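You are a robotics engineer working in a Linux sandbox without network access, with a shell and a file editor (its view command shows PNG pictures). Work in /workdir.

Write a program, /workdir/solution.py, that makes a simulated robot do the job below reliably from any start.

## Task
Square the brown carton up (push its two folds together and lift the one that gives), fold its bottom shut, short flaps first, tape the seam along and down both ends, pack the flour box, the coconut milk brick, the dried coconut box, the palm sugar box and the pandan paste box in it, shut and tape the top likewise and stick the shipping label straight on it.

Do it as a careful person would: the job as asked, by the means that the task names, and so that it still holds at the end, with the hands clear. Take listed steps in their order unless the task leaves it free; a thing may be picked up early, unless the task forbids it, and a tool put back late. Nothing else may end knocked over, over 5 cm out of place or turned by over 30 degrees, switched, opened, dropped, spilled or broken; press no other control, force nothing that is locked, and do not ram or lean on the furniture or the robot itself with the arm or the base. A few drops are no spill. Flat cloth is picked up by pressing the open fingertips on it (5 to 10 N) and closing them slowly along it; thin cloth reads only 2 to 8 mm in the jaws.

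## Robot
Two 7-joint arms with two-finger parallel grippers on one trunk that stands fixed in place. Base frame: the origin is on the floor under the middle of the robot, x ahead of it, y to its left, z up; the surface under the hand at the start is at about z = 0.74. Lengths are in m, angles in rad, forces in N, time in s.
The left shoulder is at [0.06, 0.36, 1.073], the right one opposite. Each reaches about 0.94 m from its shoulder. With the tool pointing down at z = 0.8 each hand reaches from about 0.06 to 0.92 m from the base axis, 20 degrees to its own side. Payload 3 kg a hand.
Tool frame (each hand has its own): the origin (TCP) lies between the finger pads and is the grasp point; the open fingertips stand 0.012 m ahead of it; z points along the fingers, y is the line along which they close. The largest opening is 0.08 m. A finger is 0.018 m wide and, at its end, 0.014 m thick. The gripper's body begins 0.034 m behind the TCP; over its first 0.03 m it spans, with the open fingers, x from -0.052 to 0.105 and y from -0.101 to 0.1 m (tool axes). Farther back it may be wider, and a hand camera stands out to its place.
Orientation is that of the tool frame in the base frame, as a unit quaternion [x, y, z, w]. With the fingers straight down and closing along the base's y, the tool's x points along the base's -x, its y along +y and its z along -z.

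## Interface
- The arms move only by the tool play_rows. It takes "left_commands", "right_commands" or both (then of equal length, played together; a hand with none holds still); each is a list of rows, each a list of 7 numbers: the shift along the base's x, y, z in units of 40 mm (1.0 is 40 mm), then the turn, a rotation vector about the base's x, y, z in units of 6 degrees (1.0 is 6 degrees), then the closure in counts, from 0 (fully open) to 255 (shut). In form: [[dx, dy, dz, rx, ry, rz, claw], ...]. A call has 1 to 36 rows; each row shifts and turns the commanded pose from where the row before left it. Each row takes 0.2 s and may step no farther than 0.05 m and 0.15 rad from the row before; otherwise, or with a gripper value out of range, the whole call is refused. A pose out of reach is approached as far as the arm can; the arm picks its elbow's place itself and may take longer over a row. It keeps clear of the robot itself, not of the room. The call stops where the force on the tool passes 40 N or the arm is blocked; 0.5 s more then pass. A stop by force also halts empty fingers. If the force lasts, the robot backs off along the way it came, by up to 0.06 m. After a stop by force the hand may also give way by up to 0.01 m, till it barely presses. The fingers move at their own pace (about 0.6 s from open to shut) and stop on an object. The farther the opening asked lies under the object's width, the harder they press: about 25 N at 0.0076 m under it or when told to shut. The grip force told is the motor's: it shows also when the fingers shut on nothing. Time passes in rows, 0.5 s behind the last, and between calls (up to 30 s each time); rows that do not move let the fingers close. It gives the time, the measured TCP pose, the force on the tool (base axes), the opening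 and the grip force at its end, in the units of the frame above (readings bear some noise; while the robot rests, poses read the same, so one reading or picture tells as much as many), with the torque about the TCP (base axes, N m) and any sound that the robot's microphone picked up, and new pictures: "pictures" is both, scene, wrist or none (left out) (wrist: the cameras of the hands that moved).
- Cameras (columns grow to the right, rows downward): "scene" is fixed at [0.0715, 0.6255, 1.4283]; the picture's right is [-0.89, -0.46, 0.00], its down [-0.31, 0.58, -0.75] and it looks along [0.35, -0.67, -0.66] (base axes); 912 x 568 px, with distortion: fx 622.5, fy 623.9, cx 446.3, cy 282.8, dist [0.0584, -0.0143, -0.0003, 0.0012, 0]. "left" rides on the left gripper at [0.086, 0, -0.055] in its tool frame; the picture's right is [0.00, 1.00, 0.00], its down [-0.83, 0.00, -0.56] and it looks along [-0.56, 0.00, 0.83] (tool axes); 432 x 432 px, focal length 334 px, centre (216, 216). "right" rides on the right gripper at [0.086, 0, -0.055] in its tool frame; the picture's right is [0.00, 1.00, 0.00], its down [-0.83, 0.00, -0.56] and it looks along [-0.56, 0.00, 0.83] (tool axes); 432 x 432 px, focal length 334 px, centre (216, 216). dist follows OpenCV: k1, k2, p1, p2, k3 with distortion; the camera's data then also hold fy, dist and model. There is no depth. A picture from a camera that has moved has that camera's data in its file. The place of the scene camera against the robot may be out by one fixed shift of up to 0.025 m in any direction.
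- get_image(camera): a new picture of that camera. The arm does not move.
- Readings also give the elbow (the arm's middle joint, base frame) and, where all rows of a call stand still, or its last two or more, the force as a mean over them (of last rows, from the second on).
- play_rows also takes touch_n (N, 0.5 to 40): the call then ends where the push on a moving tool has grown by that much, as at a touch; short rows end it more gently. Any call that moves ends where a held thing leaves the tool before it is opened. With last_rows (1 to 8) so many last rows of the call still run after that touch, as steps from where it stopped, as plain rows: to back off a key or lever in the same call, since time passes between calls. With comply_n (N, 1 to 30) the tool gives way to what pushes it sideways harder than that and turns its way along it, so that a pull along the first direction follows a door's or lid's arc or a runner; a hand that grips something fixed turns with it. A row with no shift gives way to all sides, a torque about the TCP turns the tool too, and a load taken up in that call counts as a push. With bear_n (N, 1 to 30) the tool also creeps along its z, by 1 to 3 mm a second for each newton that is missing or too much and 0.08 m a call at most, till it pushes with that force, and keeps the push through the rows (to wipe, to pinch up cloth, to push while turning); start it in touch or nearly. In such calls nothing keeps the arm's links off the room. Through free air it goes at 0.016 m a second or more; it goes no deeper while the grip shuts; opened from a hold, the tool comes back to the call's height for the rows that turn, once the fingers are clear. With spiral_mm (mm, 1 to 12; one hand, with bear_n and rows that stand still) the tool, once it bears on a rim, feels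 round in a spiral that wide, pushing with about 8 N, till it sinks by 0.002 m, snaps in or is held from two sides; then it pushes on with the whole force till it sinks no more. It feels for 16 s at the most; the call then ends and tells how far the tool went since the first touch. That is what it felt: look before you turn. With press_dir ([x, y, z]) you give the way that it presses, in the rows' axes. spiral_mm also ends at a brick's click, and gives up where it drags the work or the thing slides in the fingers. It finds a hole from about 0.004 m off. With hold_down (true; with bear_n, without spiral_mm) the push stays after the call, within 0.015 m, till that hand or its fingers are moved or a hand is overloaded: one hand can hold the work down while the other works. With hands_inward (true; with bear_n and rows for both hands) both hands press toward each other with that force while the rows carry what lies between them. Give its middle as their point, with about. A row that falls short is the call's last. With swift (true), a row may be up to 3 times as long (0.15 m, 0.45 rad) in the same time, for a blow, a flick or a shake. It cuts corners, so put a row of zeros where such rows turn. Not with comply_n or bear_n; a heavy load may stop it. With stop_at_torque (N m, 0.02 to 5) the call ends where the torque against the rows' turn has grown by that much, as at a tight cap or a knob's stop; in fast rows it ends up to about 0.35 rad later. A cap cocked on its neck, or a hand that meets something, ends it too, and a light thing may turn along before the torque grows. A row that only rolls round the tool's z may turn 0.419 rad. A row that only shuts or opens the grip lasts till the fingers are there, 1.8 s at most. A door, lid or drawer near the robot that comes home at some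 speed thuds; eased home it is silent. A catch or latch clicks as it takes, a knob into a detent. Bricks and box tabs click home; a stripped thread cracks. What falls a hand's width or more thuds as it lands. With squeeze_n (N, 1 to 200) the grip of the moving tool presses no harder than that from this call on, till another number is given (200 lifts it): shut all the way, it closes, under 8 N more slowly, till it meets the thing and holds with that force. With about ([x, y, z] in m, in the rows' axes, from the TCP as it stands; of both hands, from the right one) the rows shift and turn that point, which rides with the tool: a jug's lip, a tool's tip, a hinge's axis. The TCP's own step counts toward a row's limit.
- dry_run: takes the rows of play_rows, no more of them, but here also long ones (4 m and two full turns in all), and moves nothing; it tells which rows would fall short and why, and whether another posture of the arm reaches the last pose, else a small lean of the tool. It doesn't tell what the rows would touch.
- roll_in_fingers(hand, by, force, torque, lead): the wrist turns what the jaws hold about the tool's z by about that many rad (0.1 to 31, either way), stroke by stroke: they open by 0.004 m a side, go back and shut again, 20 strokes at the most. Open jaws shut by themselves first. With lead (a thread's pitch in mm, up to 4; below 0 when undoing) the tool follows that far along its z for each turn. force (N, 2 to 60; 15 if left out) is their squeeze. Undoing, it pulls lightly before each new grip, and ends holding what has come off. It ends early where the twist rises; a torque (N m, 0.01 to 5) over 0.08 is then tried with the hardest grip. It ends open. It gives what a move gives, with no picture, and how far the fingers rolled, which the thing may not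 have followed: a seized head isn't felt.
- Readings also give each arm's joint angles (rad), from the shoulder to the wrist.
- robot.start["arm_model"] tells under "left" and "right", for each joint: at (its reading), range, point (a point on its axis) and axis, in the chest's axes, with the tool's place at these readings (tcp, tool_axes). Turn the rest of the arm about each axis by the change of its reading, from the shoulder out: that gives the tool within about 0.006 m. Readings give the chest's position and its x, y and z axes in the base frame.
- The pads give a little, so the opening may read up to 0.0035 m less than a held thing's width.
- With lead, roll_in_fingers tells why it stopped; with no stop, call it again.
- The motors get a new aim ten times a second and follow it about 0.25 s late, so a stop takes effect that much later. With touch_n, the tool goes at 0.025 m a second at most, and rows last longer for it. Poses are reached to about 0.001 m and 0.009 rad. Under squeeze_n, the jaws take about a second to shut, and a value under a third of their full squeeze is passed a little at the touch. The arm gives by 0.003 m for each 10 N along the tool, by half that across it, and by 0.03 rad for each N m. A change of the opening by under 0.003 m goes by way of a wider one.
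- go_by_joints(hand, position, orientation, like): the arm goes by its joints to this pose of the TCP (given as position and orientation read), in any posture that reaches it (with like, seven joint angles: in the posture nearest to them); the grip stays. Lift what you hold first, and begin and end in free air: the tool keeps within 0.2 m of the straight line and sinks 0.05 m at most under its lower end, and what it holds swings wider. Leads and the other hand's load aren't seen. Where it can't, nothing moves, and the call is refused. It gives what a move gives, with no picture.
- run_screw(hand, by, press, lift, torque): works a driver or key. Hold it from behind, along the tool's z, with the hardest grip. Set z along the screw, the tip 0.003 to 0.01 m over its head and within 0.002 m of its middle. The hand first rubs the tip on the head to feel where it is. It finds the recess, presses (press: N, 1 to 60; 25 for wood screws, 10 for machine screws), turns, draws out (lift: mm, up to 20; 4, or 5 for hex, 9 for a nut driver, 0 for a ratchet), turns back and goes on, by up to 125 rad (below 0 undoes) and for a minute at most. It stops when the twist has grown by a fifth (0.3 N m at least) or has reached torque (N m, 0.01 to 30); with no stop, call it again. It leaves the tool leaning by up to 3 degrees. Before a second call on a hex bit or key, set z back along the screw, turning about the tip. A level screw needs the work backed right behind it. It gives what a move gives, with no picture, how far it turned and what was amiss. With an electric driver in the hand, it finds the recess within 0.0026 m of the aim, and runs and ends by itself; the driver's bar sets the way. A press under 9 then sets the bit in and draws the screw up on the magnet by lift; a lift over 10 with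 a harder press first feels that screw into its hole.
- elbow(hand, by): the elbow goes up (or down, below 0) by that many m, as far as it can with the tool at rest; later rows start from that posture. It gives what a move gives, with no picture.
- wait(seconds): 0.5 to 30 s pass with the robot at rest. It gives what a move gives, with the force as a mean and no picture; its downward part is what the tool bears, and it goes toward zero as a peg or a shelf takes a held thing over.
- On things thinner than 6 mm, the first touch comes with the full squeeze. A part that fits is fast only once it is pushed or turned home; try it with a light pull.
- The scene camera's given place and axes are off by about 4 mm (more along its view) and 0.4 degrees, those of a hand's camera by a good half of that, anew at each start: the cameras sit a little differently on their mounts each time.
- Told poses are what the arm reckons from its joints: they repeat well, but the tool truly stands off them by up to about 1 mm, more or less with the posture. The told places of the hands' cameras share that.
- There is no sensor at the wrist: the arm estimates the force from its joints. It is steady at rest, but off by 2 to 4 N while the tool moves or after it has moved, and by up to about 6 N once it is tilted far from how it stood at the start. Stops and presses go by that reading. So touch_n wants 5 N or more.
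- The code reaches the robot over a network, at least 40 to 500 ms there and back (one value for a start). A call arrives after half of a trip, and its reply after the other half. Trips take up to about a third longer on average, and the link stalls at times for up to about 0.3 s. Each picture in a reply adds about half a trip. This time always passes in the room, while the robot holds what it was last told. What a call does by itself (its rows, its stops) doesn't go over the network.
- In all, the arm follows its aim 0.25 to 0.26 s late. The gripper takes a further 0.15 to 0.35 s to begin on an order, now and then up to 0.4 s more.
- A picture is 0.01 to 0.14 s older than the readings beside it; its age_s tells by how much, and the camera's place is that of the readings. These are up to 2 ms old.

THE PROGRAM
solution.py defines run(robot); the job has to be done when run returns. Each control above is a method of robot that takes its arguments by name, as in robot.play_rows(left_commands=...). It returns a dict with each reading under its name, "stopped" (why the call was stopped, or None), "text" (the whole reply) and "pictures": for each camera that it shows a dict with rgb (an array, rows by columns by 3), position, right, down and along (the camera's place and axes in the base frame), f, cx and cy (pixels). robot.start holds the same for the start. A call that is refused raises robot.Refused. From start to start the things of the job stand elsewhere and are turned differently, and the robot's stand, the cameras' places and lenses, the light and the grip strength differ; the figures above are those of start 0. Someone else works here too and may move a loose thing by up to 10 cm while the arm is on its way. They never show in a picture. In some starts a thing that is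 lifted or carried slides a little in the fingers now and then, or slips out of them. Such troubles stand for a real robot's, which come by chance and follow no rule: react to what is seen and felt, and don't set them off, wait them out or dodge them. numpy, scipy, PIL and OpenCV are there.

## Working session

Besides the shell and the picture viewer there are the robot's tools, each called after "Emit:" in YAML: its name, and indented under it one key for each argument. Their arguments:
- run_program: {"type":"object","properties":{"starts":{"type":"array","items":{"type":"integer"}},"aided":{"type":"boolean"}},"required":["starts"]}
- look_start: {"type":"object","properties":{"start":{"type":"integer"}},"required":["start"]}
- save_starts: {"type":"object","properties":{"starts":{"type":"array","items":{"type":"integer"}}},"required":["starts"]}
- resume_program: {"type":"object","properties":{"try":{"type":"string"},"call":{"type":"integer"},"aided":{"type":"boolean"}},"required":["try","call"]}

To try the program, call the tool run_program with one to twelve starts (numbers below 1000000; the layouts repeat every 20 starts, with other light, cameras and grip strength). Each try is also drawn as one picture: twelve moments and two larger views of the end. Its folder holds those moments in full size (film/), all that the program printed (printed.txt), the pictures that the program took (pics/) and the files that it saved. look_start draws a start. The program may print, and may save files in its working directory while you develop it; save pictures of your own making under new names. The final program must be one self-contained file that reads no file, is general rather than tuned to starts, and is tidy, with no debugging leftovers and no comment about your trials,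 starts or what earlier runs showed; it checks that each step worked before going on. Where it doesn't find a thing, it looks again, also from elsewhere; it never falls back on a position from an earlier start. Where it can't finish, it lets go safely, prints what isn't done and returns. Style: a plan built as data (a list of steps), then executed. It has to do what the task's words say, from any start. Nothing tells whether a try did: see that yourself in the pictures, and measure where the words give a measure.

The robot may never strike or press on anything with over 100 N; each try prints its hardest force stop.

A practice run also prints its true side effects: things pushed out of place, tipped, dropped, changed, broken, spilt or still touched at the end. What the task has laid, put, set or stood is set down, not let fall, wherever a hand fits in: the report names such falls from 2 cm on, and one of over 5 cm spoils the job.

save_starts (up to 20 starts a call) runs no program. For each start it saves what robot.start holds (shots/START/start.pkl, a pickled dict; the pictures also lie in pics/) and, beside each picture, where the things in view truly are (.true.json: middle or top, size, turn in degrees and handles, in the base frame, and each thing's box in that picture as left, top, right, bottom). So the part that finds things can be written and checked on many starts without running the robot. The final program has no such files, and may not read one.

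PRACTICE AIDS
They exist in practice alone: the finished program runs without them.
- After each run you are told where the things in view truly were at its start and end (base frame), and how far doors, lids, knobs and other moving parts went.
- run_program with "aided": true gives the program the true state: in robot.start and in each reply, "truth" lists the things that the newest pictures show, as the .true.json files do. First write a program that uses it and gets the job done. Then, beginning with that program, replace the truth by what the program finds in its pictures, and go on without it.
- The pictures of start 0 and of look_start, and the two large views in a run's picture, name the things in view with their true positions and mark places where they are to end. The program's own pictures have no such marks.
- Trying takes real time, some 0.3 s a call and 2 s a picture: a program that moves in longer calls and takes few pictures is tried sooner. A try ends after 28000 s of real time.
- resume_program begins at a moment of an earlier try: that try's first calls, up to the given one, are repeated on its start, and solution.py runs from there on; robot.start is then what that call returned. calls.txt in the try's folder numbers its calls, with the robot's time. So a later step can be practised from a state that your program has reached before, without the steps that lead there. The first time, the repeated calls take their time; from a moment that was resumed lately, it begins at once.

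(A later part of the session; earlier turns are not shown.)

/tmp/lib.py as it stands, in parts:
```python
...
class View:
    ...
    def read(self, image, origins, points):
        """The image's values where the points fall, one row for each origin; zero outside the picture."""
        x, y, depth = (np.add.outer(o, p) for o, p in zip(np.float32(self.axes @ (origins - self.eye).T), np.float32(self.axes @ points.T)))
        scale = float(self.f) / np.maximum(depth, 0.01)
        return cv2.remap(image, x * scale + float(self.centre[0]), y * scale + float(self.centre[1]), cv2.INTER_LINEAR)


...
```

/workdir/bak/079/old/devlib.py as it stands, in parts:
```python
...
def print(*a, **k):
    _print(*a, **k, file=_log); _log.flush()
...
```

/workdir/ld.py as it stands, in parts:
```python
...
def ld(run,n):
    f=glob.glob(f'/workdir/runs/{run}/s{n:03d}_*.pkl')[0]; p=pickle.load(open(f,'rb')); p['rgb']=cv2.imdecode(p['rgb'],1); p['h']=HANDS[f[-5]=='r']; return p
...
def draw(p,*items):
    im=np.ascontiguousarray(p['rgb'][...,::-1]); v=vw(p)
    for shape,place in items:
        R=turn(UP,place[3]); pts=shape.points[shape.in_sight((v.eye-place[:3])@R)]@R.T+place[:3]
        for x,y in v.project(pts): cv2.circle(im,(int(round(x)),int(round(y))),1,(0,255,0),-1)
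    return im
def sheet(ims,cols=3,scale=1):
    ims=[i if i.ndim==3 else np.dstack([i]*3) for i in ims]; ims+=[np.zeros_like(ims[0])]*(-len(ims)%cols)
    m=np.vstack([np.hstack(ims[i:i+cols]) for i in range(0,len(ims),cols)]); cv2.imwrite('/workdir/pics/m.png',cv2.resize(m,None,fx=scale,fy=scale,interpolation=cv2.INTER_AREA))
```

```bash
cd /workdir; cat src/vision.py; cat ld.py; cat src/dev.py
```

```text
def blur(image, sigma):
    return cv2.GaussianBlur(image, (0, 0), sigma)


def ramp(x, zero, one):
    return np.clip((x - zero) / (one - zero), 0, 1)


class View:
    """A hand camera's picture as maps of edge direction and of colour, taken relative to the table's brown."""

    def __init__(self, picture, offsets, fingers_open=True):
        """offsets: what the open fingers have shown so far of how this camera sits on its mount."""
        self.f, self.centre = picture['f'], A([picture['cx'], picture['cy']]) - 0.5
        rgb = np.asarray(picture['rgb'], np.float32) + 4
        self.clear = np.ones(rgb.shape[:2], np.float32)
        self.clear[295:, :112] = self.clear[295:, 320:] = 0          # the open fingers
        log = np.log(blur(rgb, 1.0))
        light, red, yellow = log.mean(2), log[..., 0] - log[..., 1], log[..., 1] - log[..., 2]
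        cos = sin = energy = 0
        for channel in (light, blur(1.5 * red, 0.8), blur(1.5 * yellow, 0.8)):
            dx, dy = (cv2.Sobel(channel, -1, *order, scale=0.125) for order in ((1, 0), (0, 1)))
            cos, sin, energy = cos + dx * dx - dy * dy, sin + 2 * dx * dy, energy + dx * dx + dy * dy
        self.edges = np.dstack([cos, sin]) * (0.5 / (blur(energy, 3) + 0.012 ** 2))[..., None]
        self.edges -= blur(self.edges, 5)
        self.eye, self.axes = CAM_AT, CAM_AXES.T
        if fingers_open and len(offsets) < 7:
            offsets.append(self.axes @ self.finger_offset())
        self.axes = A([picture[k] for k in ('right', 'down', 'along')], float)
        self.eye = A(picture['position']) - np.median(offsets, axis=0) @ self.axes
        self.edges *= self.clear[..., None]
        brown = (red > 0.1) & (red < 0.6) & (yellow > 0.15) & (yellow < 0.6) & (light > 3.4)
        if brown.sum() < 500:
            brown[:] = True
        grain, tint = light - blur(light, 2.5), red + yellow - blur(red + yellow, 2.5)
        printed = ramp(blur(np.abs(grain), 3), 0.02, 0.05)
        blue_print = ramp(blur(grain * tint, 4) / (blur(grain * grain, 4) + 0.001), 0.03, 0.15)
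        light, red, yellow = (blur(m - np.median(m[brown]), 1.0) for m in (light, red, yellow))
        grey = ramp(red, -0.12, -0.2) * ramp(yellow, -0.16, -0.26)
        wood = ramp(np.hypot(red, yellow), 0.2, 0.1)
        scarlet = ramp(red, 0.08, 0.25) * ramp(yellow, 0.15, 0.02)
        self.colours = {
            'flour box': ramp(yellow, 0.2, 0.4) * ramp(red, 0.1, 0.02),
            'coconut milk brick': ramp(np.hypot(red - 0.03, yellow + 0.03), 0.25, 0.15) * printed * ramp(blur(light, 3), -0.3, 0),
            'dried coconut box': grey * ramp(blur(light, 2), -0.5, -0.2) * (0.4 * printed + 0.6 * blue_print),
            'palm sugar box': ramp(blur(scarlet, 2), 0.1, 0.5) * printed,
            'pandan paste box': ramp(blur(ramp(red, -0.35, -0.5) * ramp(yellow, -0.25, -0.12), 2), 0.1, 0.5) * printed,
            'label': grey * ramp(light, -0.1, 0.25), 'feeder': grey * ramp(light, -0.1, -0.4),
            'warmth': red + yellow, 'light': light, 'red': scarlet * (1 - printed), 'orange': ramp(red, 0.05, 0.15) * ramp(yellow, 0.1, 0.25), 'brown': 1 - grey, 'wood': wood}

    def finger_offset(self):
        """How far the open finger pads seem displaced, which shows how the camera sits on its mount."""
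        pads, offset = Shape(0.001), np.zeros(3)
        for y in (-0.0502, 0.0502):
            corners = [[0.0082, y * 0.84, 0.0108], [0.0082, y, 0.0108], [0.0082, y, -0.0033], [-0.0111, y, -0.0033], [-0.0111, y * 0.84, -0.0033]]
            for p, q in zip(corners, corners[1:]):
                pads.line(p, q)
        for step, n in ((0.001, 8), (0.0003, 4), (0.0001, 3)):
            shifts = offset + np.stack(np.meshgrid(*[np.arange(-n, n + 1) * step] * 3), -1).reshape(-1, 3)
            offset = shifts[likeness([self], pads, np.zeros(4), shifts, [0], step / 0.0005).argmax()]
        return offset

    def project(self, points):
        local = (points - self.eye) @ self.axes.T
        return self.centre + self.f * local[..., :2] / np.maximum(local[..., 2:], 0.01)

    def read(self, image, origins, points):
        """The image's values where the points fall, one row for each origin; zero outside the picture."""
        x, y, depth = (np.add.outer(o, p) for o, p in zip(np.float32(self.axes @ (origins - self.eye).T), np.float32(self.axes @ points.T)))
        scale = float(self.f) / np.maximum(depth, 0.01)
        return cv2.remap(image, x * scale + float(self.centre[0]), y * scale + float(self.centre[1]), cv2.INTER_LINEAR)


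class Shape:
    """What a thing looks like in its own frame: edges, panels that may hide them, and patches of colour."""

    def __init__(self, spacing):
        self.spacing, self.points, self.directions, self.panels, self.patches = spacing, np.zeros((0, 3)), np.zeros((0, 3)), [], []

    def line(self, p, q):
        p, q = A(p, float), A(q, float)
        n = max(1, round(np.linalg.norm(q - p) / self.spacing))
        self.points = np.vstack([self.points, p + np.outer((np.arange(n) + 0.5) / n, q - p)])
        self.directions = np.vstack([self.directions, np.tile(unit(q - p), (n, 1))])

    def outline(self, corners):
        for p, q in zip(corners, [*corners[1:], corners[0]]):
            self.line(p, q)

    def panel(self, corner, e1, e2, sides='0123'):
        self.panels.append((corner, np.linalg.inv(np.column_stack([e1, e2, unit(np.cross(e1, e2))]))))
        corners = [corner, corner + e1, corner + e1 + e2, corner + e2]
        for k in map(int, sides):
            self.line(corners[k], corners[(k + 1) % 4])

    def block(self, centre, size):
        x, y, z = np.diag(size)
        low = A(centre) - A(size) / 2
        self.panel(low + z, x, y)
        for corner, along in ((low, x), (low + x, y), (low + x + y, -x), (low + y, -y)):
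            self.panel(corner, along, z, '01')

    def patch(self, colour, points, weight):
        self.patches.append((colour, A(points, float), weight))

    def in_sight(self, eye):
        rays = self.points - eye
        seen, lengths = np.ones(len(rays), bool), np.linalg.norm(rays, axis=1)
        for corner, back in self.panels:
            start, step = back @ (eye - corner), rays @ back.T
            k = -start[2] / np.where(np.abs(step[:, 2]) < 1e-9, 1e-9, step[:, 2])
            hit = start[:2] + k[:, None] * step[:, :2]
            seen &= ~((k > 0) & ((1 - k) * lengths > 0.005) & (np.abs(hit - 0.5) < 0.5).all(1))
        return seen


def ring(centre, radius, n=16):
    return [A(centre) + radius * heading(360 * k / n) for k in range(n)]


def rectangle(centre, length, width):
    return [A(centre) + A([x * length, y * width, 0]) / 2 for x, y in ((-1, -1), (1, -1), (1, 1), (-1, 1))]


def spread(centre, length, width, rim=False):
    """Points over a level rectangle, or along its rim."""
    xs, ys = (np.linspace(-1, 1, max(2, round(side / 0.012) + 1)) for side in (length, width))
    return [A(centre) + A([x * length, y * width, 0]) / 2 for x in xs for y in ys if not rim or max(abs(x), abs(y)) == 1]


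def likeness(views, shape, place, shifts, yaws, soften):
    """How well the shape matches the views at place (x, y, z, yaw), for each further yaw and shift."""
    scores = np.zeros((len(yaws), len(shifts)))
    for view in views:
        edges = blur(view.edges, soften) * soften if soften > 1 else view.edges
        colours = [blur(view.colours[colour] * view.clear, soften) for colour, _, _ in shape.patches]
        judged = np.inf
        for row, yaw in zip(scores, yaws):
            if abs(yaw - judged) > 5:
                judged, seen = yaw, shape.in_sight((view.eye - place[:3]) @ turn(UP, place[3] + yaw))
            R, at = turn(UP, place[3] + yaw), place[:3] + shifts
            points = shape.points[seen] @ R.T
            run = view.project(points + place[:3] + shape.directions[seen] @ R.T * 0.001) - view.project(points + place[:3])
            twice = 2 * np.arctan2(run[:, 1], run[:, 0])
            weights = -np.column_stack([np.cos(twice), np.sin(twice)]) / len(points)
            row += np.einsum('ij,j', view.read(edges, at, points).reshape(len(shifts), -1), np.float32(weights.ravel()))
            for image, (_, spots, weight) in zip(colours, shape.patches):
                row += weight * view.read(image, at, spots @ R.T).mean(1)
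    return scores / len(views)


def fit(views, shape, place, reach, swing, step=0.005, starts=3):
    """The best place within reach (m) and swing (degrees) of the given one, and its score."""
    arm = np.linalg.norm(shape.points[:, :2], axis=1).max()

    def search(place, reach, swing, step):
        offsets = np.arange(-round(reach / step), round(reach / step) + 1) * step
        shifts = A([(x, y, 0) for x in offsets for y in offsets])
        yaws = np.linspace(-swing, swing, 2 * round(math.radians(swing) * arm / step / 1.5) + 1)
        scores = likeness(views, shape, place, shifts, yaws, max(step / 0.002, 0.5))
        return place + np.column_stack([shifts, yaws[scores.argmax(0)]]), scores.max(0)

    (rough, merit), results = search(A(place, float), reach, swing, step), []
    for _ in range(starts):
        place = rough[merit.argmax()]
        merit[np.linalg.norm(rough[:, :2] - place[:2], axis=1) < 1.5 * step] = -1
        for fine in (step / 2.5, step / 6, 0.0004):
            places, scores = search(place, 3 * fine, min(swing, math.degrees(4.5 * fine / arm)), fine)
            place = places[scores.argmax()]
        results.append((place, scores.max()))
    return max(results, key=lambda r: r[1])


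def table_edge(views, xs, ys, side):
    """Where among xs the brown of the table ends, toward the robot (side -1) or away from it (+1)."""
    shape = Shape(0.01)
    shape.line([0, ys[0], 0], [0, ys[1], 0])
    for x, weight in ((-0.012, 1), (0.012, -1)):
        shape.patch('brown', [[x * side, y, 0] for y in np.arange(*ys, 0.01)], weight)
    xs = np.arange(*xs, 0.002)
    return xs[likeness(views, shape, A([0, 0, TABLE, 0]), xs[:, None] * [1, 0, 0], [0], 1).argmax()]


def box_shape(name, size):
    length, width, height = size
    shape = Shape(0.004)
    shape.block(UP * height / 2, size)
    shape.patch(name, spread(UP * height, length - 0.008, width - 0.008), 0.6)
    shape.patch(name, spread(UP * height / 2, length + 0.03, width + 0.03, rim=True), -0.4)
    return shape


def label_shape():
    """x runs from the label's free end into its feeder."""
    shape, top = Shape(0.004), UP * FEEDER[2]
    shape.outline(rectangle(top, *LABEL))
    shape.patch('label', spread(top, LABEL[0] - 0.01, LABEL[1] - 0.01), 0.4)
    shape.patch('feeder', [top + A([x, y, 0]) for x in (-0.01, 0.015, 0.04, 0.068) for y in (-0.048, 0.048)] + [top + A([0.068, 0, 0])], 0.6)
    return shape


def stuck_label_shape():
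    shape = Shape(0.004)
    shape.outline(rectangle(np.zeros(3), *LABEL))
    shape.patch('label', spread(np.zeros(3), LABEL[0] - 0.01, LABEL[1] - 0.01), 0.6)
    return shape


def pusher_shape():
    shape = Shape(0.004)
    shape.panel(A([-0.034, -0.029, 0.046]), A([0.068, 0, 0]), A([0, 0.058, 0]))
    shape.block(UP * 0.02, (0.058, 0.048, 0.04))
    shape.outline(ring(UP * 0.078, 0.0135, 14))
    shape.patch('brown', spread(UP * 0.046, 0.06, 0.05), 0.3)
    return shape


def gun_shape():
    shape, handle, roll = Shape(0.005), A([0.0025, 0, GUN_LEVEL + 0.008]), ROLL + UP * 0.056
    shape.outline(rectangle(handle, 0.125, 0.022))
    shape.outline(ring(roll, ROLL_RADIUS, 60))
    shape.outline(ring(roll, 0.037, 44))
    shape.outline(ring(ROLLER + UP * 0.056, ROLLER_RADIUS, 14))
    shape.patch('red', spread(handle, 0.11, 0.008) + ring(roll, 0.025), 0.6)
    shape.patch('orange', ring(roll, 0.046), 0.4)
    return shape


def roller_shape():
    """The tape on the gun's roller, seen from above; y runs along the roller."""
    shape = Shape(0.003)
    for y in (-TAPE / 2, TAPE / 2):
        shape.line([-0.012, y, 0.004], [0.012, y, 0.008])
    shape.patch('orange', spread(UP * 0.008, 0.016, TAPE - 0.008), 0.6)
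    shape.patch('orange', [[x, y, 0.008] for x in (-0.008, 0, 0.008) for y in (-0.033, -0.029, 0.029, 0.033)], -0.4)
    return shape


def carton_shape(roll=90, shear=90, flaps=((0, 0), (0, 0))):
    """x runs along its length. roll: 90 top up, -90 bottom up, 0 on its side with the top toward +y.
    flaps: how far the (short, long) flaps of the bottom and of the top are folded."""
    shape, R = Shape(0.006), turn([1, 0, 0], roll)
    base, side, high = A([LENGTH, 0, 0]), WIDTH * A([cd(shear), 0, sd(shear)]), A([0, 1., 0])
    stand = STAND[roll] if shear == 90 else BOARD
    origin = -base / 2 - side / 2 * (shear == 90)
    for corner, run, long in ((origin, base, 1), (origin + base, side, 0), (origin + base + side, -base, 1), (origin + side, -side, 0)):
        along = unit(run)
        inward, rim = np.cross(along, high), (SHORT_RIM, RIM)[long]
        corner = corner - inward * BOARD / 2
        panels = [(corner - high * RIM, run, high * 2 * RIM, '13')]
        for end, angles in zip((-1, 1), flaps):
            if long or angles[1] < 80:
                out = high * end * cd(angles[long]) + inward * sd(angles[long])
                sides = '123' if angles[long] < 20 else '0123' if angles[long] < 90 else '013'
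                panels.append((corner + high * end * rim + along * 0.002, run - along * 0.004, out * FLAP, sides))
        for p, e1, e2, sides in panels:
            shape.panel(R @ p + UP * stand, R @ e1, R @ e2, sides)
    for end, angles in zip((-1, 1), flaps):
        for z in (-TAPE / 2, TAPE / 2) if angles[1] == 90 else ():
            edge = [R @ [x * (LENGTH / 2 + BOARD), end * (RIM + BOARD - down), z] + UP * stand for x, down in ((-1, 0.04), (-1, 0), (1, 0), (1, 0.04))]
            for p, q in zip(edge, edge[1:]):
                shape.line(p, q)
    return shape
import pickle,glob,os,time,sys
os.system('cd /workdir; cat src/core.py $(cat src/PARTS) > /tmp/lib.py')
exec(open('/tmp/lib.py').read())
def note(*a): print(*a)
f3 = lambda v, n=0: " ".join(f"{x:.{n}f}" for x in v)
def ld(run,n):
    f=glob.glob(f'/workdir/runs/{run}/s{n:03d}_*.pkl')[0]; p=pickle.load(open(f,'rb')); p['rgb']=cv2.imdecode(p['rgb'],1); p['h']=HANDS[f[-5]=='r']; return p
def vw(p): return View(p,list(p['state']['offsets'][p['h']]),False)
def draw(p,*items):
    im=np.ascontiguousarray(p['rgb'][...,::-1]); v=vw(p)
    for shape,place in items:
        R=turn(UP,place[3]); pts=shape.points[shape.in_sight((v.eye-place[:3])@R)]@R.T+place[:3]
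        for x,y in v.project(pts): cv2.circle(im,(int(round(x)),int(round(y))),1,(0,255,0),-1)
    return im
def sheet(ims,cols=3,scale=1):
    ims=[i if i.ndim==3 else np.dstack([i]*3) for i in ims]; ims+=[np.zeros_like(ims[0])]*(-len(ims)%cols)
    m=np.vstack([np.hstack(ims[i:i+cols]) for i in range(0,len(ims),cols)]); cv2.imwrite('/workdir/pics/m.png',cv2.resize(m,None,fx=scale,fy=scale,interpolation=cv2.INTER_AREA))
import time, pickle, os, re, traceback, io
_log = open('log.txt', 'w')
def note(*a):
    print(*a, file=_log); _log.flush()
f3 = lambda v, n=0: " ".join(f"{x:.{n}f}" for x in v)
_t0 = time.time(); _calls = [0]; LIMIT = [1500, 3000]; LAST = 99; STATE = None; STEP = [0]; _snaps = [0]; _heard = ['']; KNOWN = {}; TRUST = 1
def watchdog():
    _calls[0] += 1
    if _calls[0] > LIMIT[0] or time.time() - _t0 > LIMIT[1]:
        note('WATCHDOG', _calls, time.time() - _t0); os._exit(3)
def show(b, tag='', hands=HANDS):
    o = f"  [{tag}] #{_calls[0]}"
    for h in hands:
        lo, hi = A([-2.862,-1.728,-2.862,.105,-2.862,-.576,-3.648]), A([2.862,1.728,2.862,3.037,2.862,3.124,2.077]); q = b.joints(h); m = np.minimum(q - lo, hi - q)
        o += f" |{h[0].upper()} {f3(b.pos(h)*1000)} F {f3(b.force(h),0)} w{b.width(h)*1000:.0f}" + (f" j{m.argmin()+1}:{m.min():.2f}" if m.min() < .15 else '')
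    if b.sounds != _heard[0]: o += ' ' + ' '.join(re.findall(r'snap|rip|thud|click|crack', b.sounds[len(_heard[0]):] if b.sounds.startswith(_heard[0]) else b.sounds))
    _heard[0] = b.sounds
    note(o)
def T(b, name):
    l = [t for t in b.last.get('truth', []) if t['name'] == name]
    return l[0] if l else None
def true_carton(b):
    side = {'front': (0, 0.0868), 'back': (0, -0.0868), 'left': (-0.1218, 0), 'right': (0.1218, 0)}
    X, Y, o = [], [], ''
    for t in sorted(b.last.get('truth', []), key=lambda t: t['name'][::-1]):
        w = t['name'].split()
        if w[:2] != ['brown', 'carton'] or w[-1] == 'inside': continue
        if len(w) == 2: X.append([*side['front'], 0]); Y.append(t['centre']); continue
        if w[2] not in side: continue
        if w[3] == 'wall': X.append([*side[w[2]], 0]); Y.append(t['centre'])
        else:
            X.append([*side[w[2]], (0.051 if w[2] in ('front', 'back') else 0.047) * (1 if w[3] == 'top' else -1)]); Y.append(t['pivot'])
        if 'now' in t and abs(t['now']) > 1.5 and abs(t['now'] - 90) > 1.5 or w[3] == 'wall' and w[2] == 'right': o += f" {w[2][0]}{w[3][0].upper()}={t.get('now', 0):.0f}"
    X, Y = A(X), A(Y)
    if b.roll == 0 and b.shear < 90:
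        t = T(b, 'brown carton')
        return (A([*t['centre'][:2], TABLE, t['yaw']]) if t else None), o
    if len(X) < 3 or np.linalg.matrix_rank(X - X.mean(0), 0.02) < 2: return None, o
    R = Rot.align_vectors(Y - Y.mean(0), X - X.mean(0))[0].as_matrix(); c = Y.mean(0) - R @ X.mean(0); res = np.abs(X@R.T+c-Y).max()
    return (A([*c[:2], TABLE, wrap(bearing(R[:,0]) + 90, 180) - 90]) if res < .006 else None), f"z {c[2]*1000-740:.0f} up {R[2,2]:.2f} res {res*1000:.0f}{o}"
def vouch(b, name, place, score, tol):
    o, true = '', None
    if name == 'carton': true, o = true_carton(b)
    else:
        t = T(b, {'gun': 'red tape gun', 'label': 'shipping label'}.get(name, name))
        if t:
            true = A([*(t['handles'][0] if name == 'gun' else t['centre'])[:2], place[2], t['yaw'] + 90 * (name == 'label')]); o = f"z {t['centre'][2]*1000-740:.0f}"
    line = f"   {name[:9]} {score:.2f} @ {f3(place[:2]*1000)} {place[3]:.0f}"
    if true is not None:
        e = place - true; e[3] = wrap(e[3], 180 if name in BOXES else 360); bad = np.linalg.norm(e[:2]) > tol or abs(e[3]) > tol * 600
        line += f" err {f3(e[:2]*1000,1)} {e[3]:.1f}" + (' !!' if bad else '')
        if bad and TRUST == 0: place = true
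    note(line, o, f'(s{_snaps[0]})')
    return place
def vouch_gun(b, grip, grasp):
    t = T(b, 'red tape gun')
    if t: note('   gun in hand', f3((A(t['handles'][0]) - b.pos('right')) @ b.rot('right') @ grasp.T * 1000 + grip * 1000, 1), f3((A(t['centre']) - b.pos('right')) @ b.rot('right') @ grasp.T * 1000 + grip * 1000, 1))
def state(b):
    return {k: v for k, v in vars(b).items() if k not in ('robot', 'last', 'sounds', 'latest')}
def snap(b, h, view):
    _snaps[0] += 1; p = dict(b.last['pictures'][h]); p['rgb'] = cv2.imencode('.png', np.ascontiguousarray(p['rgb']))[1]
    pickle.dump(dict(p, truth=b.last.get('truth'), state=state(b), step=STEP[0], hands={k: (b.pos(k), b.rot(k), b.width(k)) for k in HANDS}), open(f's{_snaps[0]:03d}_{STEP[0]:02d}{h[0]}.pkl', 'wb'))
def spy(b, target, u, far):
    keep = b.p['right'], b.R['right']
    b.go('right', *view_pose(target + u * 0.2 + UP * 0.13 - far * 0.06, target, -far), 0, roughly=True); b.view('right')
    note('   label', T(b, 'shipping label')); b.go('right', *keep)
def begin(b, number, title):
    STEP[0] = number; note(f"{number} {title} #{_calls[0]} t={b.last['clock']:.0f} real={time.time()-_t0:.0f}")
    pickle.dump((number, _calls[0], state(b)), open(f'state{number:02d}.pk', 'wb'))
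def restore(b):
    if STATE is None: return 0
    number, _calls[0], s = pickle.loads(STATE); vars(b).update(s)
    return number
def failed(b, trouble):
    note('TROUBLE', [f'{f.name}:{f.lineno}' for f in traceback.extract_tb(trouble.__traceback__)[1:]], str(trouble)[:200]); show(b, 'trouble')
def fl(b):
    o = ''
    for t in sorted(b.last.get('truth', []), key=lambda t: t['name']):
        w = t['name'].split()
        if w[:2] == ['brown', 'carton'] and 'now' in t and (w[3] == ('top' if b.roll > 0 else 'bottom') or w[2:4] == ['right', 'wall']): o += f" {w[2][0]}{w[3][0].upper()}={t['now']:.1f}"
    c, _ = true_carton(b); note('        ', f3(c[:2] * 1000) + f' {c[3]:.1f}' if c is not None else '', _.split(' res')[0], o)
def load(b, run, step):
    vars(b).update(pickle.load(open(f'/workdir/runs/{run}/state{step:02d}.pk', 'rb'))[2])
    for h in HANDS: b.sync(h); b.c[h] = 255 if b.last[h + '_finger_force'] > 3 else claw(b.width(h))
def dry(b, left=None, right=None):
    paths = {h: v for h, v in (('left', left), ('right', right)) if v is not None}
    rows = b._interpolate(paths, 9, 9)
    try: return b.call('dry_run', **b._commands(rows))['text']
    except b.robot.Refused as e: return 'REFUSED ' + str(e)
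def brief(text):
    out = ''
    for h, rows, why, by in re.findall(r'(left|right) hand would fall short: row ([\d, ]+) \(row \d+: ([^;]*); short by ([\d.]+) m', text):
        out += f" {h[0].upper()}{rows.replace(' ', '')}:{'meet' if 'meet' in why else why[:8]}{float(by)*1000:.0f}"
    return out or (' ok' if 'REFUSED' not in text else text[:100])
```

```bash
cd /workdir; ls runs/079_start48 | grep -v pkl | grep -v pk$; ls runs/079_start48/film | head -20; python3 - <<'EOF'
exec(open('/workdir/ld.py').read())
ims=[]
for run,ns in (('079_start48',(94,108,109,126)),):
    for n in ns:
        p=ld(run,n); ims.append(draw(p)); print(n,[t for t in p['truth'] if 'gun' in t['name']])
import glob
fs=sorted(glob.glob('/workdir/runs/079_start38/s*_21*.pkl')); print([f.split('/')[-1] for f in fs][:25])
sheet(ims,2)
EOF
grep -n "gun" runs/079_start38/log.txt | head -30
```

```text
calls.txt
film
film.png
log.txt
pics
printed.txt
solution.py
00_0s.png
01_60s.png
02_125s.png
03_234s.png
04_328s.png
05_459s.png
06_643s.png
07_892s.png
08_1159s.png
09_1434s.png
10_1686s.png
11_1909s.png
94 [{'name': 'red tape gun', 'centre': [0.53, -0.628, 0.789], 'size': [0.307, 0.125, 0.058], 'yaw': 75.0, 'tilt': 90, 'foot_top_z': [0.676, 0.903], 'handles': [[0.505, -0.718, 0.772]]}]
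108 []
109 [{'name': 'red tape gun', 'centre': [0.53, -0.628, 0.789], 'size': [0.307, 0.125, 0.058], 'yaw': 75.0, 'tilt': 90, 'foot_top_z': [0.676, 0.903], 'handles': [[0.505, -0.718, 0.772]]}]
126 [{'name': 'red tape gun', 'centre': [0.53, -0.628, 0.789], 'size': [0.307, 0.125, 0.058], 'yaw': 75.0, 'tilt': 90, 'foot_top_z': [0.676, 0.903], 'handles': [[0.505, -0.718, 0.772]]}]
['s057_21l.pkl', 's058_21r.pkl', 's059_21r.pkl', 's060_21l.pkl', 's061_21r.pkl', 's062_21r.pkl', 's063_21l.pkl', 's064_21r.pkl', 's065_21l.pkl', 's066_21r.pkl', 's067_21r.pkl', 's068_21l.pkl', 's069_21r.pkl', 's070_21l.pkl', 's071_21r.pkl', 's072_21r.pkl', 's073_21l.pkl', 's074_21r.pkl', 's075_21l.pkl', 's076_21r.pkl', 's077_21r.pkl', 's078_21l.pkl', 's079_21r.pkl', 's080_21l.pkl', 's081_21r.pkl']
10:   gun 1.37 @ 512 -522 14 err -1.0 0.7 1.0 z 29 (s4)
45:6 swing it round for the gun #71 t=249 real=281
54:   gun 1.35 @ 511 -523 14 err -2.4 -0.3 0.6 z 29 (s19)
55:  [gun gripped] #93 |L 424 -19 1140 F -1 0 -0 w80 |R 540 -516 771 F 2 4 -1 w22
56:   gun in hand 2.7 -0.4 -1.2 96.7 17.0 -0.4
117:  [gun down] #142 |L 562 304 1081 F 1 1 4 w0 |R 540 -516 774 F -0 3 -2 w22 j3:0.13
224:20 swing it round for the gun #380 t=1052 real=1178
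234:   gun 1.35 @ 510 -522 14 err -2.8 -0.3 0.7 z 29 (s59)
235:  [gun gripped] #403 |L 424 -17 1141 F -0 -1 -1 w80 |R 540 -515 772 F 1 4 -1 w22
240:   gun 0.34 @ 588 -531 62 err -23.6 -20.3 -25.3 !! z 27 (s62)
241:   gun 0.43 @ 621 -513 70  (s66)
242:   gun 0.47 @ 609 -513 64 err -2.8 -1.7 -22.9 !! z 27 (s67)
243:   gun 0.46 @ 620 -513 70  (s71)
244:   gun 0.47 @ 614 -514 66 err 1.8 -2.9 -21.0 !! z 27 (s72)
245:   gun 0.46 @ 621 -513 69  (s76)
246:   gun 0.47 @ 614 -514 66 err 1.6 -2.5 -20.9 !! z 27 (s77)
247:   gun 0.44 @ 621 -513 70  (s81)
248:   gun 0.47 @ 614 -513 66 err 1.8 -2.3 -21.1 !! z 27 (s82)
249:   gun 0.45 @ 620 -513 69  (s86)
250:   gun 0.48 @ 614 -514 66 err 1.6 -2.5 -21.2 !! z 27 (s87)
251:   gun 0.46 @ 621 -513 70  (s91)
252:TROUBLE ['tape:1313', 'take_gun:1157', 'find:786'] the gun is not to be seen
255:   gun 0.47 @ 613 -513 66 err 1.5 -2.3 -21.0 !! z 27 (s94)
256:   gun 0.43 @ 621 -513 70  (s98)
257:   gun 0.47 @ 614 -514 66 err 2.2 -2.5 -20.7 !! z 27 (s99)
258:   gun 0.45 @ 620 -513 69  (s103)
259:   gun 0.47 @ 614 -514 66 err 2.0 -2.8 -20.8 !! z 27 (s104)
260:   gun 0.45 @ 621 -513 70  (s108)
261:   gun 0.47 @ 614 -514 66 err 1.6 -2.8 -20.9 !! z 27 (s109)
262:   gun 0.43 @ 621 -513 70  (s113)
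```

View /workdir/pics/m.png

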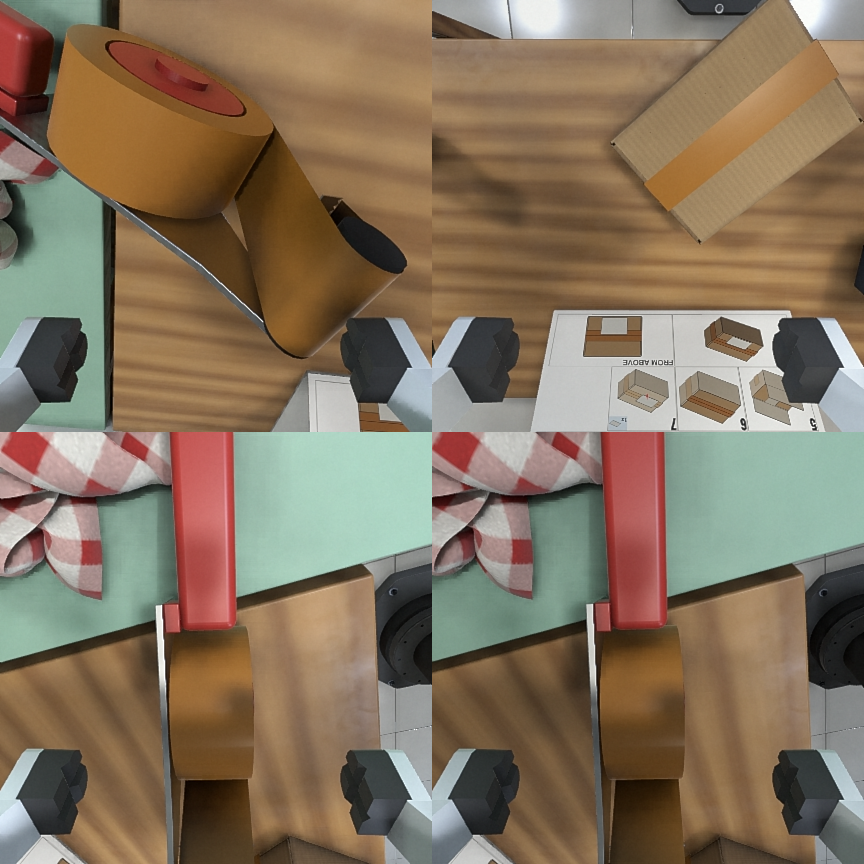

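```bash
cd /workdir; python3 - <<'EOF'
exec(open('/workdir/ld.py').read())
ims=[]
for run,ns in (('079_start38',(59,62,64,67)),):
    for n in ns:
        p=ld(run,n); ims.append(draw(p)); print(n,[t for t in p['truth'] if 'gun' in t['name']])
sheet(ims,2)
EOF
sed -n 224,240p runs/079_start38/log.txt; sed -n 340,356p runs/079_start48/log.txt; sed -n 105,135p runs/079_start36/log.txt
```

```text
59 [{'name': 'red tape gun', 'centre': [0.6, -0.484, 0.769], 'size': [0.307, 0.125, 0.058], 'yaw': 13.0, 'tilt': 0, 'foot_top_z': [0.74, 0.798], 'handles': [[0.513, -0.522, 0.769]]}]
62 [{'name': 'red tape gun', 'centre': [0.634, -0.419, 0.767], 'size': [0.307, 0.125, 0.058], 'yaw': 87.0, 'tilt': 176, 'foot_top_z': [0.727, 0.808], 'handles': [[0.612, -0.511, 0.761]]}]
64 [{'name': 'red tape gun', 'centre': [0.634, -0.419, 0.767], 'size': [0.307, 0.125, 0.058], 'yaw': 87.0, 'tilt': 176, 'foot_top_z': [0.727, 0.808], 'handles': [[0.612, -0.511, 0.761]]}]
67 [{'name': 'red tape gun', 'centre': [0.634, -0.419, 0.767], 'size': [0.307, 0.125, 0.058], 'yaw': 87.0, 'tilt': 176, 'foot_top_z': [0.727, 0.808], 'handles': [[0.612, -0.511, 0.761]]}]
20 swing it round for the gun #380 t=1052 real=1178
   spot 513 -120 room 157/59
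   spins (-25, -25)
  [clamp -8.1] #386 |L 522 40 822 F 1 21 3 w30 |R 504 -235 821 F 1 -13 -3 w30
  [turned] #388 |L 422 -16 834 F -12 14 -2 w30 |R 604 -224 836 F 15 -10 -4 w30
STOPPED stopped in row 6 (left hand): the force on the tool changed by as much as was asked; the commanded pose now lies on the row's line, as far along as the tool got
  [down] #389 |L 422 -16 823 F -1 3 3 w30 |R 605 -225 822 F 1 3 -1 w30
21 tape the top #391 t=1078 real=1206
   eased left
   carton 0.24 @ 515 -120 -49 err -0.6 -1.3 -0.1 z 52 up 1.00 res 1 rW=90 bT=47 lT=87 rT=87 fT=47 (s58)
   gun 1.35 @ 510 -522 14 err -2.8 -0.3 0.7 z 29 (s59)
  [gun gripped] #403 |L 424 -17 1141 F -0 -1 -1 w80 |R 540 -515 772 F 1 4 -1 w22
STOPPED stopped in row 12 (right hand): the held thing left the tool; the commanded pose is now the measured one
TROUBLE ['tape:1314', 'run_tape:1245', 'path:170'] stopped in row 12 (right hand): the held thing left the tool; the commanded pose is now the measured one
  [trouble] #407 |L 454 -46 1075 F 1 -0 -2 w80 |R 689 -411 1055 F 3 4 -2 w0 thud
   carton 0.23 @ 515 -120 -49 err -0.6 -1.3 0.1 z 52 up 1.00 res 1 rW=90 bT=47 lT=87 rT=87 fT=47 (s61)
   gun 0.34 @ 588 -531 62 err -23.6 -20.3 -25.3 !! z 27 (s62)
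          8.7 -1.1 3.0 shift 0.0 1.8 w23.4
         517 -125 -49.3 z 52 up 1.00  bT=90.1 fT=90.3 lT=90.0 rT=90.0 rW=89.8
  [(0.1295, -0.057, -36, 0)] #584 |L 590 -133 859 F -1 -1 21 w0 |R 368 42 977 F -10 6 3 w23
          13.1 -2.4 6.5 shift 0.0 1.8 w23.4
         517 -125 -49.4 z 52 up 1.00  bT=90.1 fT=90.3 lT=90.0 rT=90.0 rW=89.8
  [(0.1295, -0.057, -31, 0)] #585 |L 590 -133 859 F -0 -1 21 w0 |R 378 31 987 F -10 8 9 w24
          14.9 -0.7 12.2 shift 0.0 1.8 w23.8
         517 -125 -49.4 z 52 up 1.00  bT=90.1 fT=90.3 lT=90.0 rT=90.0 rW=89.8
SHORT 0 ['right hand out of reach, approached as far as the arm can: row 11 (row 11: the arm would meet the other arm; short by 0.01 m and 0.0 rad)']
   unrolled {'first end': 6, 'seam': 11, 'last end': 3}
  [off] #586 |L 590 -133 859 F -1 -1 22 w0 |R 359 54 1068 F -2 -1 -4 w22 snap
STOPPED stopped in row 25 (right hand): the held thing left the tool; the commanded pose is now the measured one
TROUBLE ['tape:1314', 'run_tape:1288', 'path:170'] stopped in row 25 (right hand): the held thing left the tool; the commanded pose is now the measured one
  [trouble] #588 |L 567 294 1079 F 0 -1 -0 w0 |R 580 -500 1200 F -1 0 1 w0 thud
   carton 0.60 @ 517 -126 -49 err 0.4 -1.9 -0.0 z 52 up 1.00 res 1 rW=90 (s93)
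   taped 56 69 66 | 66 65 66 66 65 66 68 72 75 77 80 | 66 64 61
   gun 0.47 @ 513 -676 51 err 8.0 42.4 -23.5 !! z 49 (s94)
  [(0.1265, -0.057, -41, -0.004)] #127 |L 511 -125 944 F 2 1 20 w0 |R 275 49 1047 F -3 4 -4 w22 snap
          4.0 -1.0 2.9 shift 0.0 2.0 w22.3
         441 -123 -45.9 z 136 up -1.00  bB=90.3 fB=90.2 lB=90.0 rB=90.0 rW=89.8
   unrolled {'first end': 4, 'seam': 11, 'last end': 4}
  [off] #128 |L 511 -125 944 F 1 2 20 w0 |R 253 80 1144 F 1 4 -5 w22
  [way] #130 |L 488 299 1082 F 1 0 1 w0 |R 580 -502 1197 F -2 3 -2 w22
STOPPED stopped in row 22 (right hand): the held thing left the tool; the commanded pose is now the measured one
TROUBLE ['tape:1316', 'put_gun_back:1175', 'path:170'] stopped in row 22 (right hand): the held thing left the tool; the commanded pose is now the measured one
  [trouble] #131 |L 488 299 1082 F -0 1 1 w0 |R 394 -514 868 F -2 4 0 w0 j4:0.05
   carton 0.40 @ 443 -125 -46 err 2.4 -2.0 0.3 !! z 136 up -1.00 res 0 rW=90 (s22)
   taped 61 70 64 | 50 53 54 58 61 62 67 74 81 84 87 | 59 57 55
   gun 0.86 @ 300 -593 30 err 1.6 -1.7 2.2 z 29 (s23)
   gun 0.82 @ 310 -410 -59  (s27)
   gun 0.85 @ 292 -427 -47 err -6.0 164.4 -74.9 !! z 29 (s28)
   gun 0.86 @ 296 -589 28  (s32)
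   gun 1.35 @ 296 -591 28 err -1.9 -0.2 0.4 z 29 (s33)
  [gun gripped] #165 |L 384 289 1143 F -0 2 1 w80 |R 323 -576 770 F 0 2 2 w22
STOPPED stopped in row 15 (right hand): the force on the tool changed by as much as was asked; the commanded pose now lies on the row's line, as far along as the tool got
  [gun down] #171 |L 383 289 1143 F 1 0 1 w80 |R 392 -511 772 F 0 2 -2 w22 j6:0.07
   carton 0.38 @ 443 -125 -46 err 2.4 -2.2 0.3 !! z 136 up -1.00 res 0 rW=90 (s35)
   taped 54 62 63 | 67 67 59 60 61 61 65 71 78 81 83 | 62 60 59
8 swing it back #176 t=528 real=654
   eased right
   carton 0.39 @ 444 -125 -46 err 2.8 -2.2 0.1 !! z 136 up -1.00 res 0 rW=90 (s37)
   spot 440 -100 room 27/18
   spins (-25, -25)
  [clamp -3.0] #184 |L 348 -26 889 F -8 12 2 w30 |R 541 -226 890 F 8 -10 -4 w30
  [turned] #186 |L 442 38 915 F -0 13 2 w30 |R 440 -240 915 F 1 -11 -3 w30
  [down] #187 |L 442 38 890 F 1 10 1 w30 |R 440 -239 890 F 1 -9 -3 w30
9 turn it on its side #189 t=565 real=686
   carton 0.41 @ 440 -103 -90 err 0.4 -1.8 -0.1 z 136 up -1.00 res 1 rW=90 (s39)
```

View /workdir/pics/m.png

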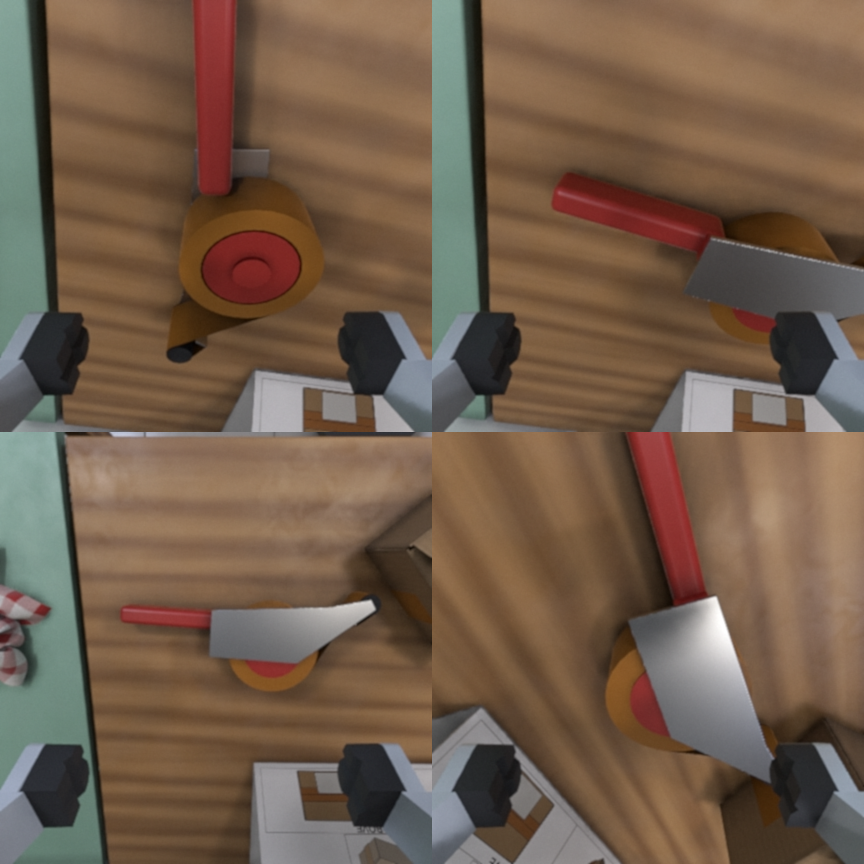

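```bash
cd /workdir; grep -H "left the tool" runs/0[5-7]*/log.txt | grep TROUBLE | grep -E "gun|tape" | sed 's/stopped in//; s/the held thing.*//' | cut -c1-220; echo; ls -d runs/07[0-9]_* | wc -l; grep -l "^21 " runs/*/log.txt | wc -l; grep -l "^7 " runs/*/log.txt | wc -l; cat src/label.py
```

```text
runs/071_start11/log.txt:TROUBLE ['tape:1284', 'take_gun:1143', 'go:180', 'path:167']  row 14 (right hand): 
runs/071_start6/log.txt:TROUBLE ['tape:1284', 'take_gun:1145', 'path:167']  row 14 (right hand): 
runs/079_start36/log.txt:TROUBLE ['tape:1316', 'put_gun_back:1175', 'path:170']  row 22 (right hand): 
runs/079_start38/log.txt:TROUBLE ['tape:1314', 'run_tape:1245', 'path:170']  row 12 (right hand): 
runs/079_start48/log.txt:TROUBLE ['tape:1313', 'take_gun:1166', 'go:185', 'path:170']  row 10 (right hand): 
runs/079_start48/log.txt:TROUBLE ['tape:1314', 'run_tape:1288', 'path:170']  row 25 (right hand): 

63
42
57


STRIP = LABEL[0] / 3                          # the label bends about a line this far from each end
LABEL_ASIDE = 0.044                           # its middle from the seam


def label_pinch(bend, d, pitch, side):
    """The left hand with the label's free end between its fingertips; d runs from that end along the label."""
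    z = d * cd(pitch) - UP * sd(pitch)
    return bend - z * (0.02 + TIP), tool(z, np.cross(UP, d) * side)


class Labeller(Packer):
    """Takes the label from its feeder and sticks it on."""

    def take_label(self):
        def close_view(place):
            R = turn(UP, place[3]) @ DOWN
            return 'left', (A([*place[:2], 0.93]) + R[:, 0] * 0.04, R)

        place = self.find('label', close_view)
        d = heading(place[3])
        bend = A([*place[:2], TABLE + FEEDER[2] + 0.0015]) - d * STRIP / 2
        side = 1 if place[3] > -8 else -1             # the camera's side that spares the wrist
        before = -d * 0.016 - UP * 0.004

        def room(pitch):
            hull = hand_hull(label_pinch(bend, d, pitch, side), 0.05)
            return min(self.room(np.vstack([hull, hull + before]), self.blocks(['label'])), 0.012)

        pitch = max((40, 45, 50), key=room)
        note('   pitch', pitch, round(room(pitch) * 1000))  #dev
        at, R = label_pinch(bend, d, pitch, side)
        self.path(left=[(at - d * 0.1 + UP * 0.13, None), (at - d * 0.05 + UP * 0.1, R, claw(0.01 + pitch / 1000)), (at + before + UP * 0.04, R)], step=0.03)
        self.path(left=[(at + before, R), (at - UP * 0.004, R), (at, R)], step=0.006, hold=1)
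        show(self, 'at label')  #dev
        self.grip('left', 255, squeeze_n=200)
        show(self, 'pinched')  #dev
        self.held, self.holder, self.camera_side = 'label', 'left', side
        self.by('left', (UP - d) * 0.1, step=0.004, hold=1)
        show(self, 'pulled')  #dev
        score = fit([self.view('left')], self.shape('label'), place, 0.01, 5, starts=1)[1]
        note('   left in feeder', round(score, 2))  #dev
        if score > LEAST_SCORE['label'] + 0.2:
            raise Slipped('the label has stayed in its feeder')

    def label_on_carton(self):
        """Where the label lies on the carton; None if it is not there."""
        views = self.measure_carton()
        c, u, _ = self.carton()
        place, score = fit(views, stuck_label_shape(), [*c[:2], c[2] + RIM + BOARD, bearing(u)], 0.08, 45)
        note('   label on', round(score, 2), f3((place[:3] - c) @ turn(UP, bearing(u)) * 1000), round(place[3] - bearing(u), 1), T(self, 'shipping label'))  #dev
        return place if score > LEAST_SCORE['label'] else None

    def stick_label(self):
        """Lays the label down from its far end, beside the seam, and presses it on with the right hand."""
        lying = self.label_on_carton() if self.troubled and not self.held else None
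        if not self.held:
            self.measure_carton()
        c, u, far = self.carton()
        middle = c + UP * (RIM + BOARD) + far * LABEL_ASIDE if lying is None else lying[:3]

        def laying(angle, extra=0.):
            bend = middle + u * LABEL[0] / 2 + (UP * sd(angle) - u * cd(angle)) * (2 * STRIP - 0.002) + UP * extra
            return label_pinch(bend, u, 60, self.camera_side)

        def pressing(along, lean, up):
            R = tool(-u * sd(lean) - UP * cd(lean), u)
            return middle + u * along + UP * up - R @ A([0.009, 0, TIP]), R, 255

        def press(along, lean):
            self.path(right=[pressing(along, lean, 0.03), pressing(along, lean, 0.008)], step=0.02)
            require(self.by('right', -UP * 0.016, step=0.002, touch_n=7), 'the carton is not under the right hand')
            show(self, 'pressed')  #dev

        self.travel(right=(c + u * 0.2 - far * 0.05 + UP * 0.24, tool(-UP, u)))
        if lying is None:
            if not self.held:
                self.take_label()
            self.travel(left=laying(80, 0.05))
            self.view('right')  #dev
            self.held = None
            self.path(left=[laying(80, 0.01), *(laying(a) for a in (80, 70, 60, 50, 40, 30, 20, 10, 3))], step=0.005, hold=1)
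            show(self, 'laid')  #dev
        self.go('right', *pressing(STRIP + 0.06, 45, 0.06))
        press(STRIP + 0.005, 45)
        self.grip('left', claw(0.02))
        self.by('left', -u * 0.05 + UP * 0.003, step=0.005)
        self.by('left', -u * 0.08 + UP * 0.12 * (lying is None))
        for along in (0, -STRIP, -STRIP - 0.012):
            self.by('right', UP * 0.03, step=0.015)
            press(along, 20)
        self.by('right', UP * 0.05, step=0.015)
        lying = self.label_on_carton()
        require(lying is not None, 'the label is not on the carton')
        if abs(lying[3] - self.places['carton'][3]) > 5:
            print('The label has stuck askew.')


class Worker(Labeller):
    """All the skills, and what is done between and after the steps."""

    def park(self):
        self.travel(0, True, **{h: (PARKED[h], DOWN) for h in HANDS})

    def recover(self, slipped):
        """After trouble: lets go of what has slipped, draws the hands up and brings the arms into an easy posture."""
        for h in HANDS:
            self.sync(h)
        if self.held and (slipped or self.held != 'label' and self.width(self.holder) < 0.012):
            self.held, self.let_go_at = None, self.pos(self.holder) if self.held in BOXES else None
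        holder = self.holder if self.held else None
        for h in HANDS:
            with contextlib.suppress(Trouble, self.robot.Refused):
                if h != holder:
                    self.grip(h, claw(min(0.08, self.width(h) + 0.008)))
            with contextlib.suppress(Trouble, self.robot.Refused):
                height = self.p[h][2] + 0.08 if self.held == 'gun' else max(self.p[h][2], 0.91)
                self.go(h, A([*self.p[h][:2], min(height, 1.15)]), step=0.015, roughly=True)
        waiting = list(HANDS)
        for h in HANDS * 2:
            with contextlib.suppress(Trouble, self.robot.Refused):
                if h in waiting and h == holder and self.held == 'gun':
                    self.go(h, *GUN_WAY)
                    waiting.remove(h)
                elif h in waiting:
                    self.untwist(h)
                    waiting.remove(h)

    def give_up(self):
        """Puts down what is still held and takes the hands away."""
        for _ in range(2):
            try:
                if self.held == 'gun':
                    self.put_gun_back()
                elif self.held in BOXES:
                    self.put_box_back()
                return self.park()
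            except (Trouble, self.robot.Refused) as trouble:
                self.recover(isinstance(trouble, Slipped))
```

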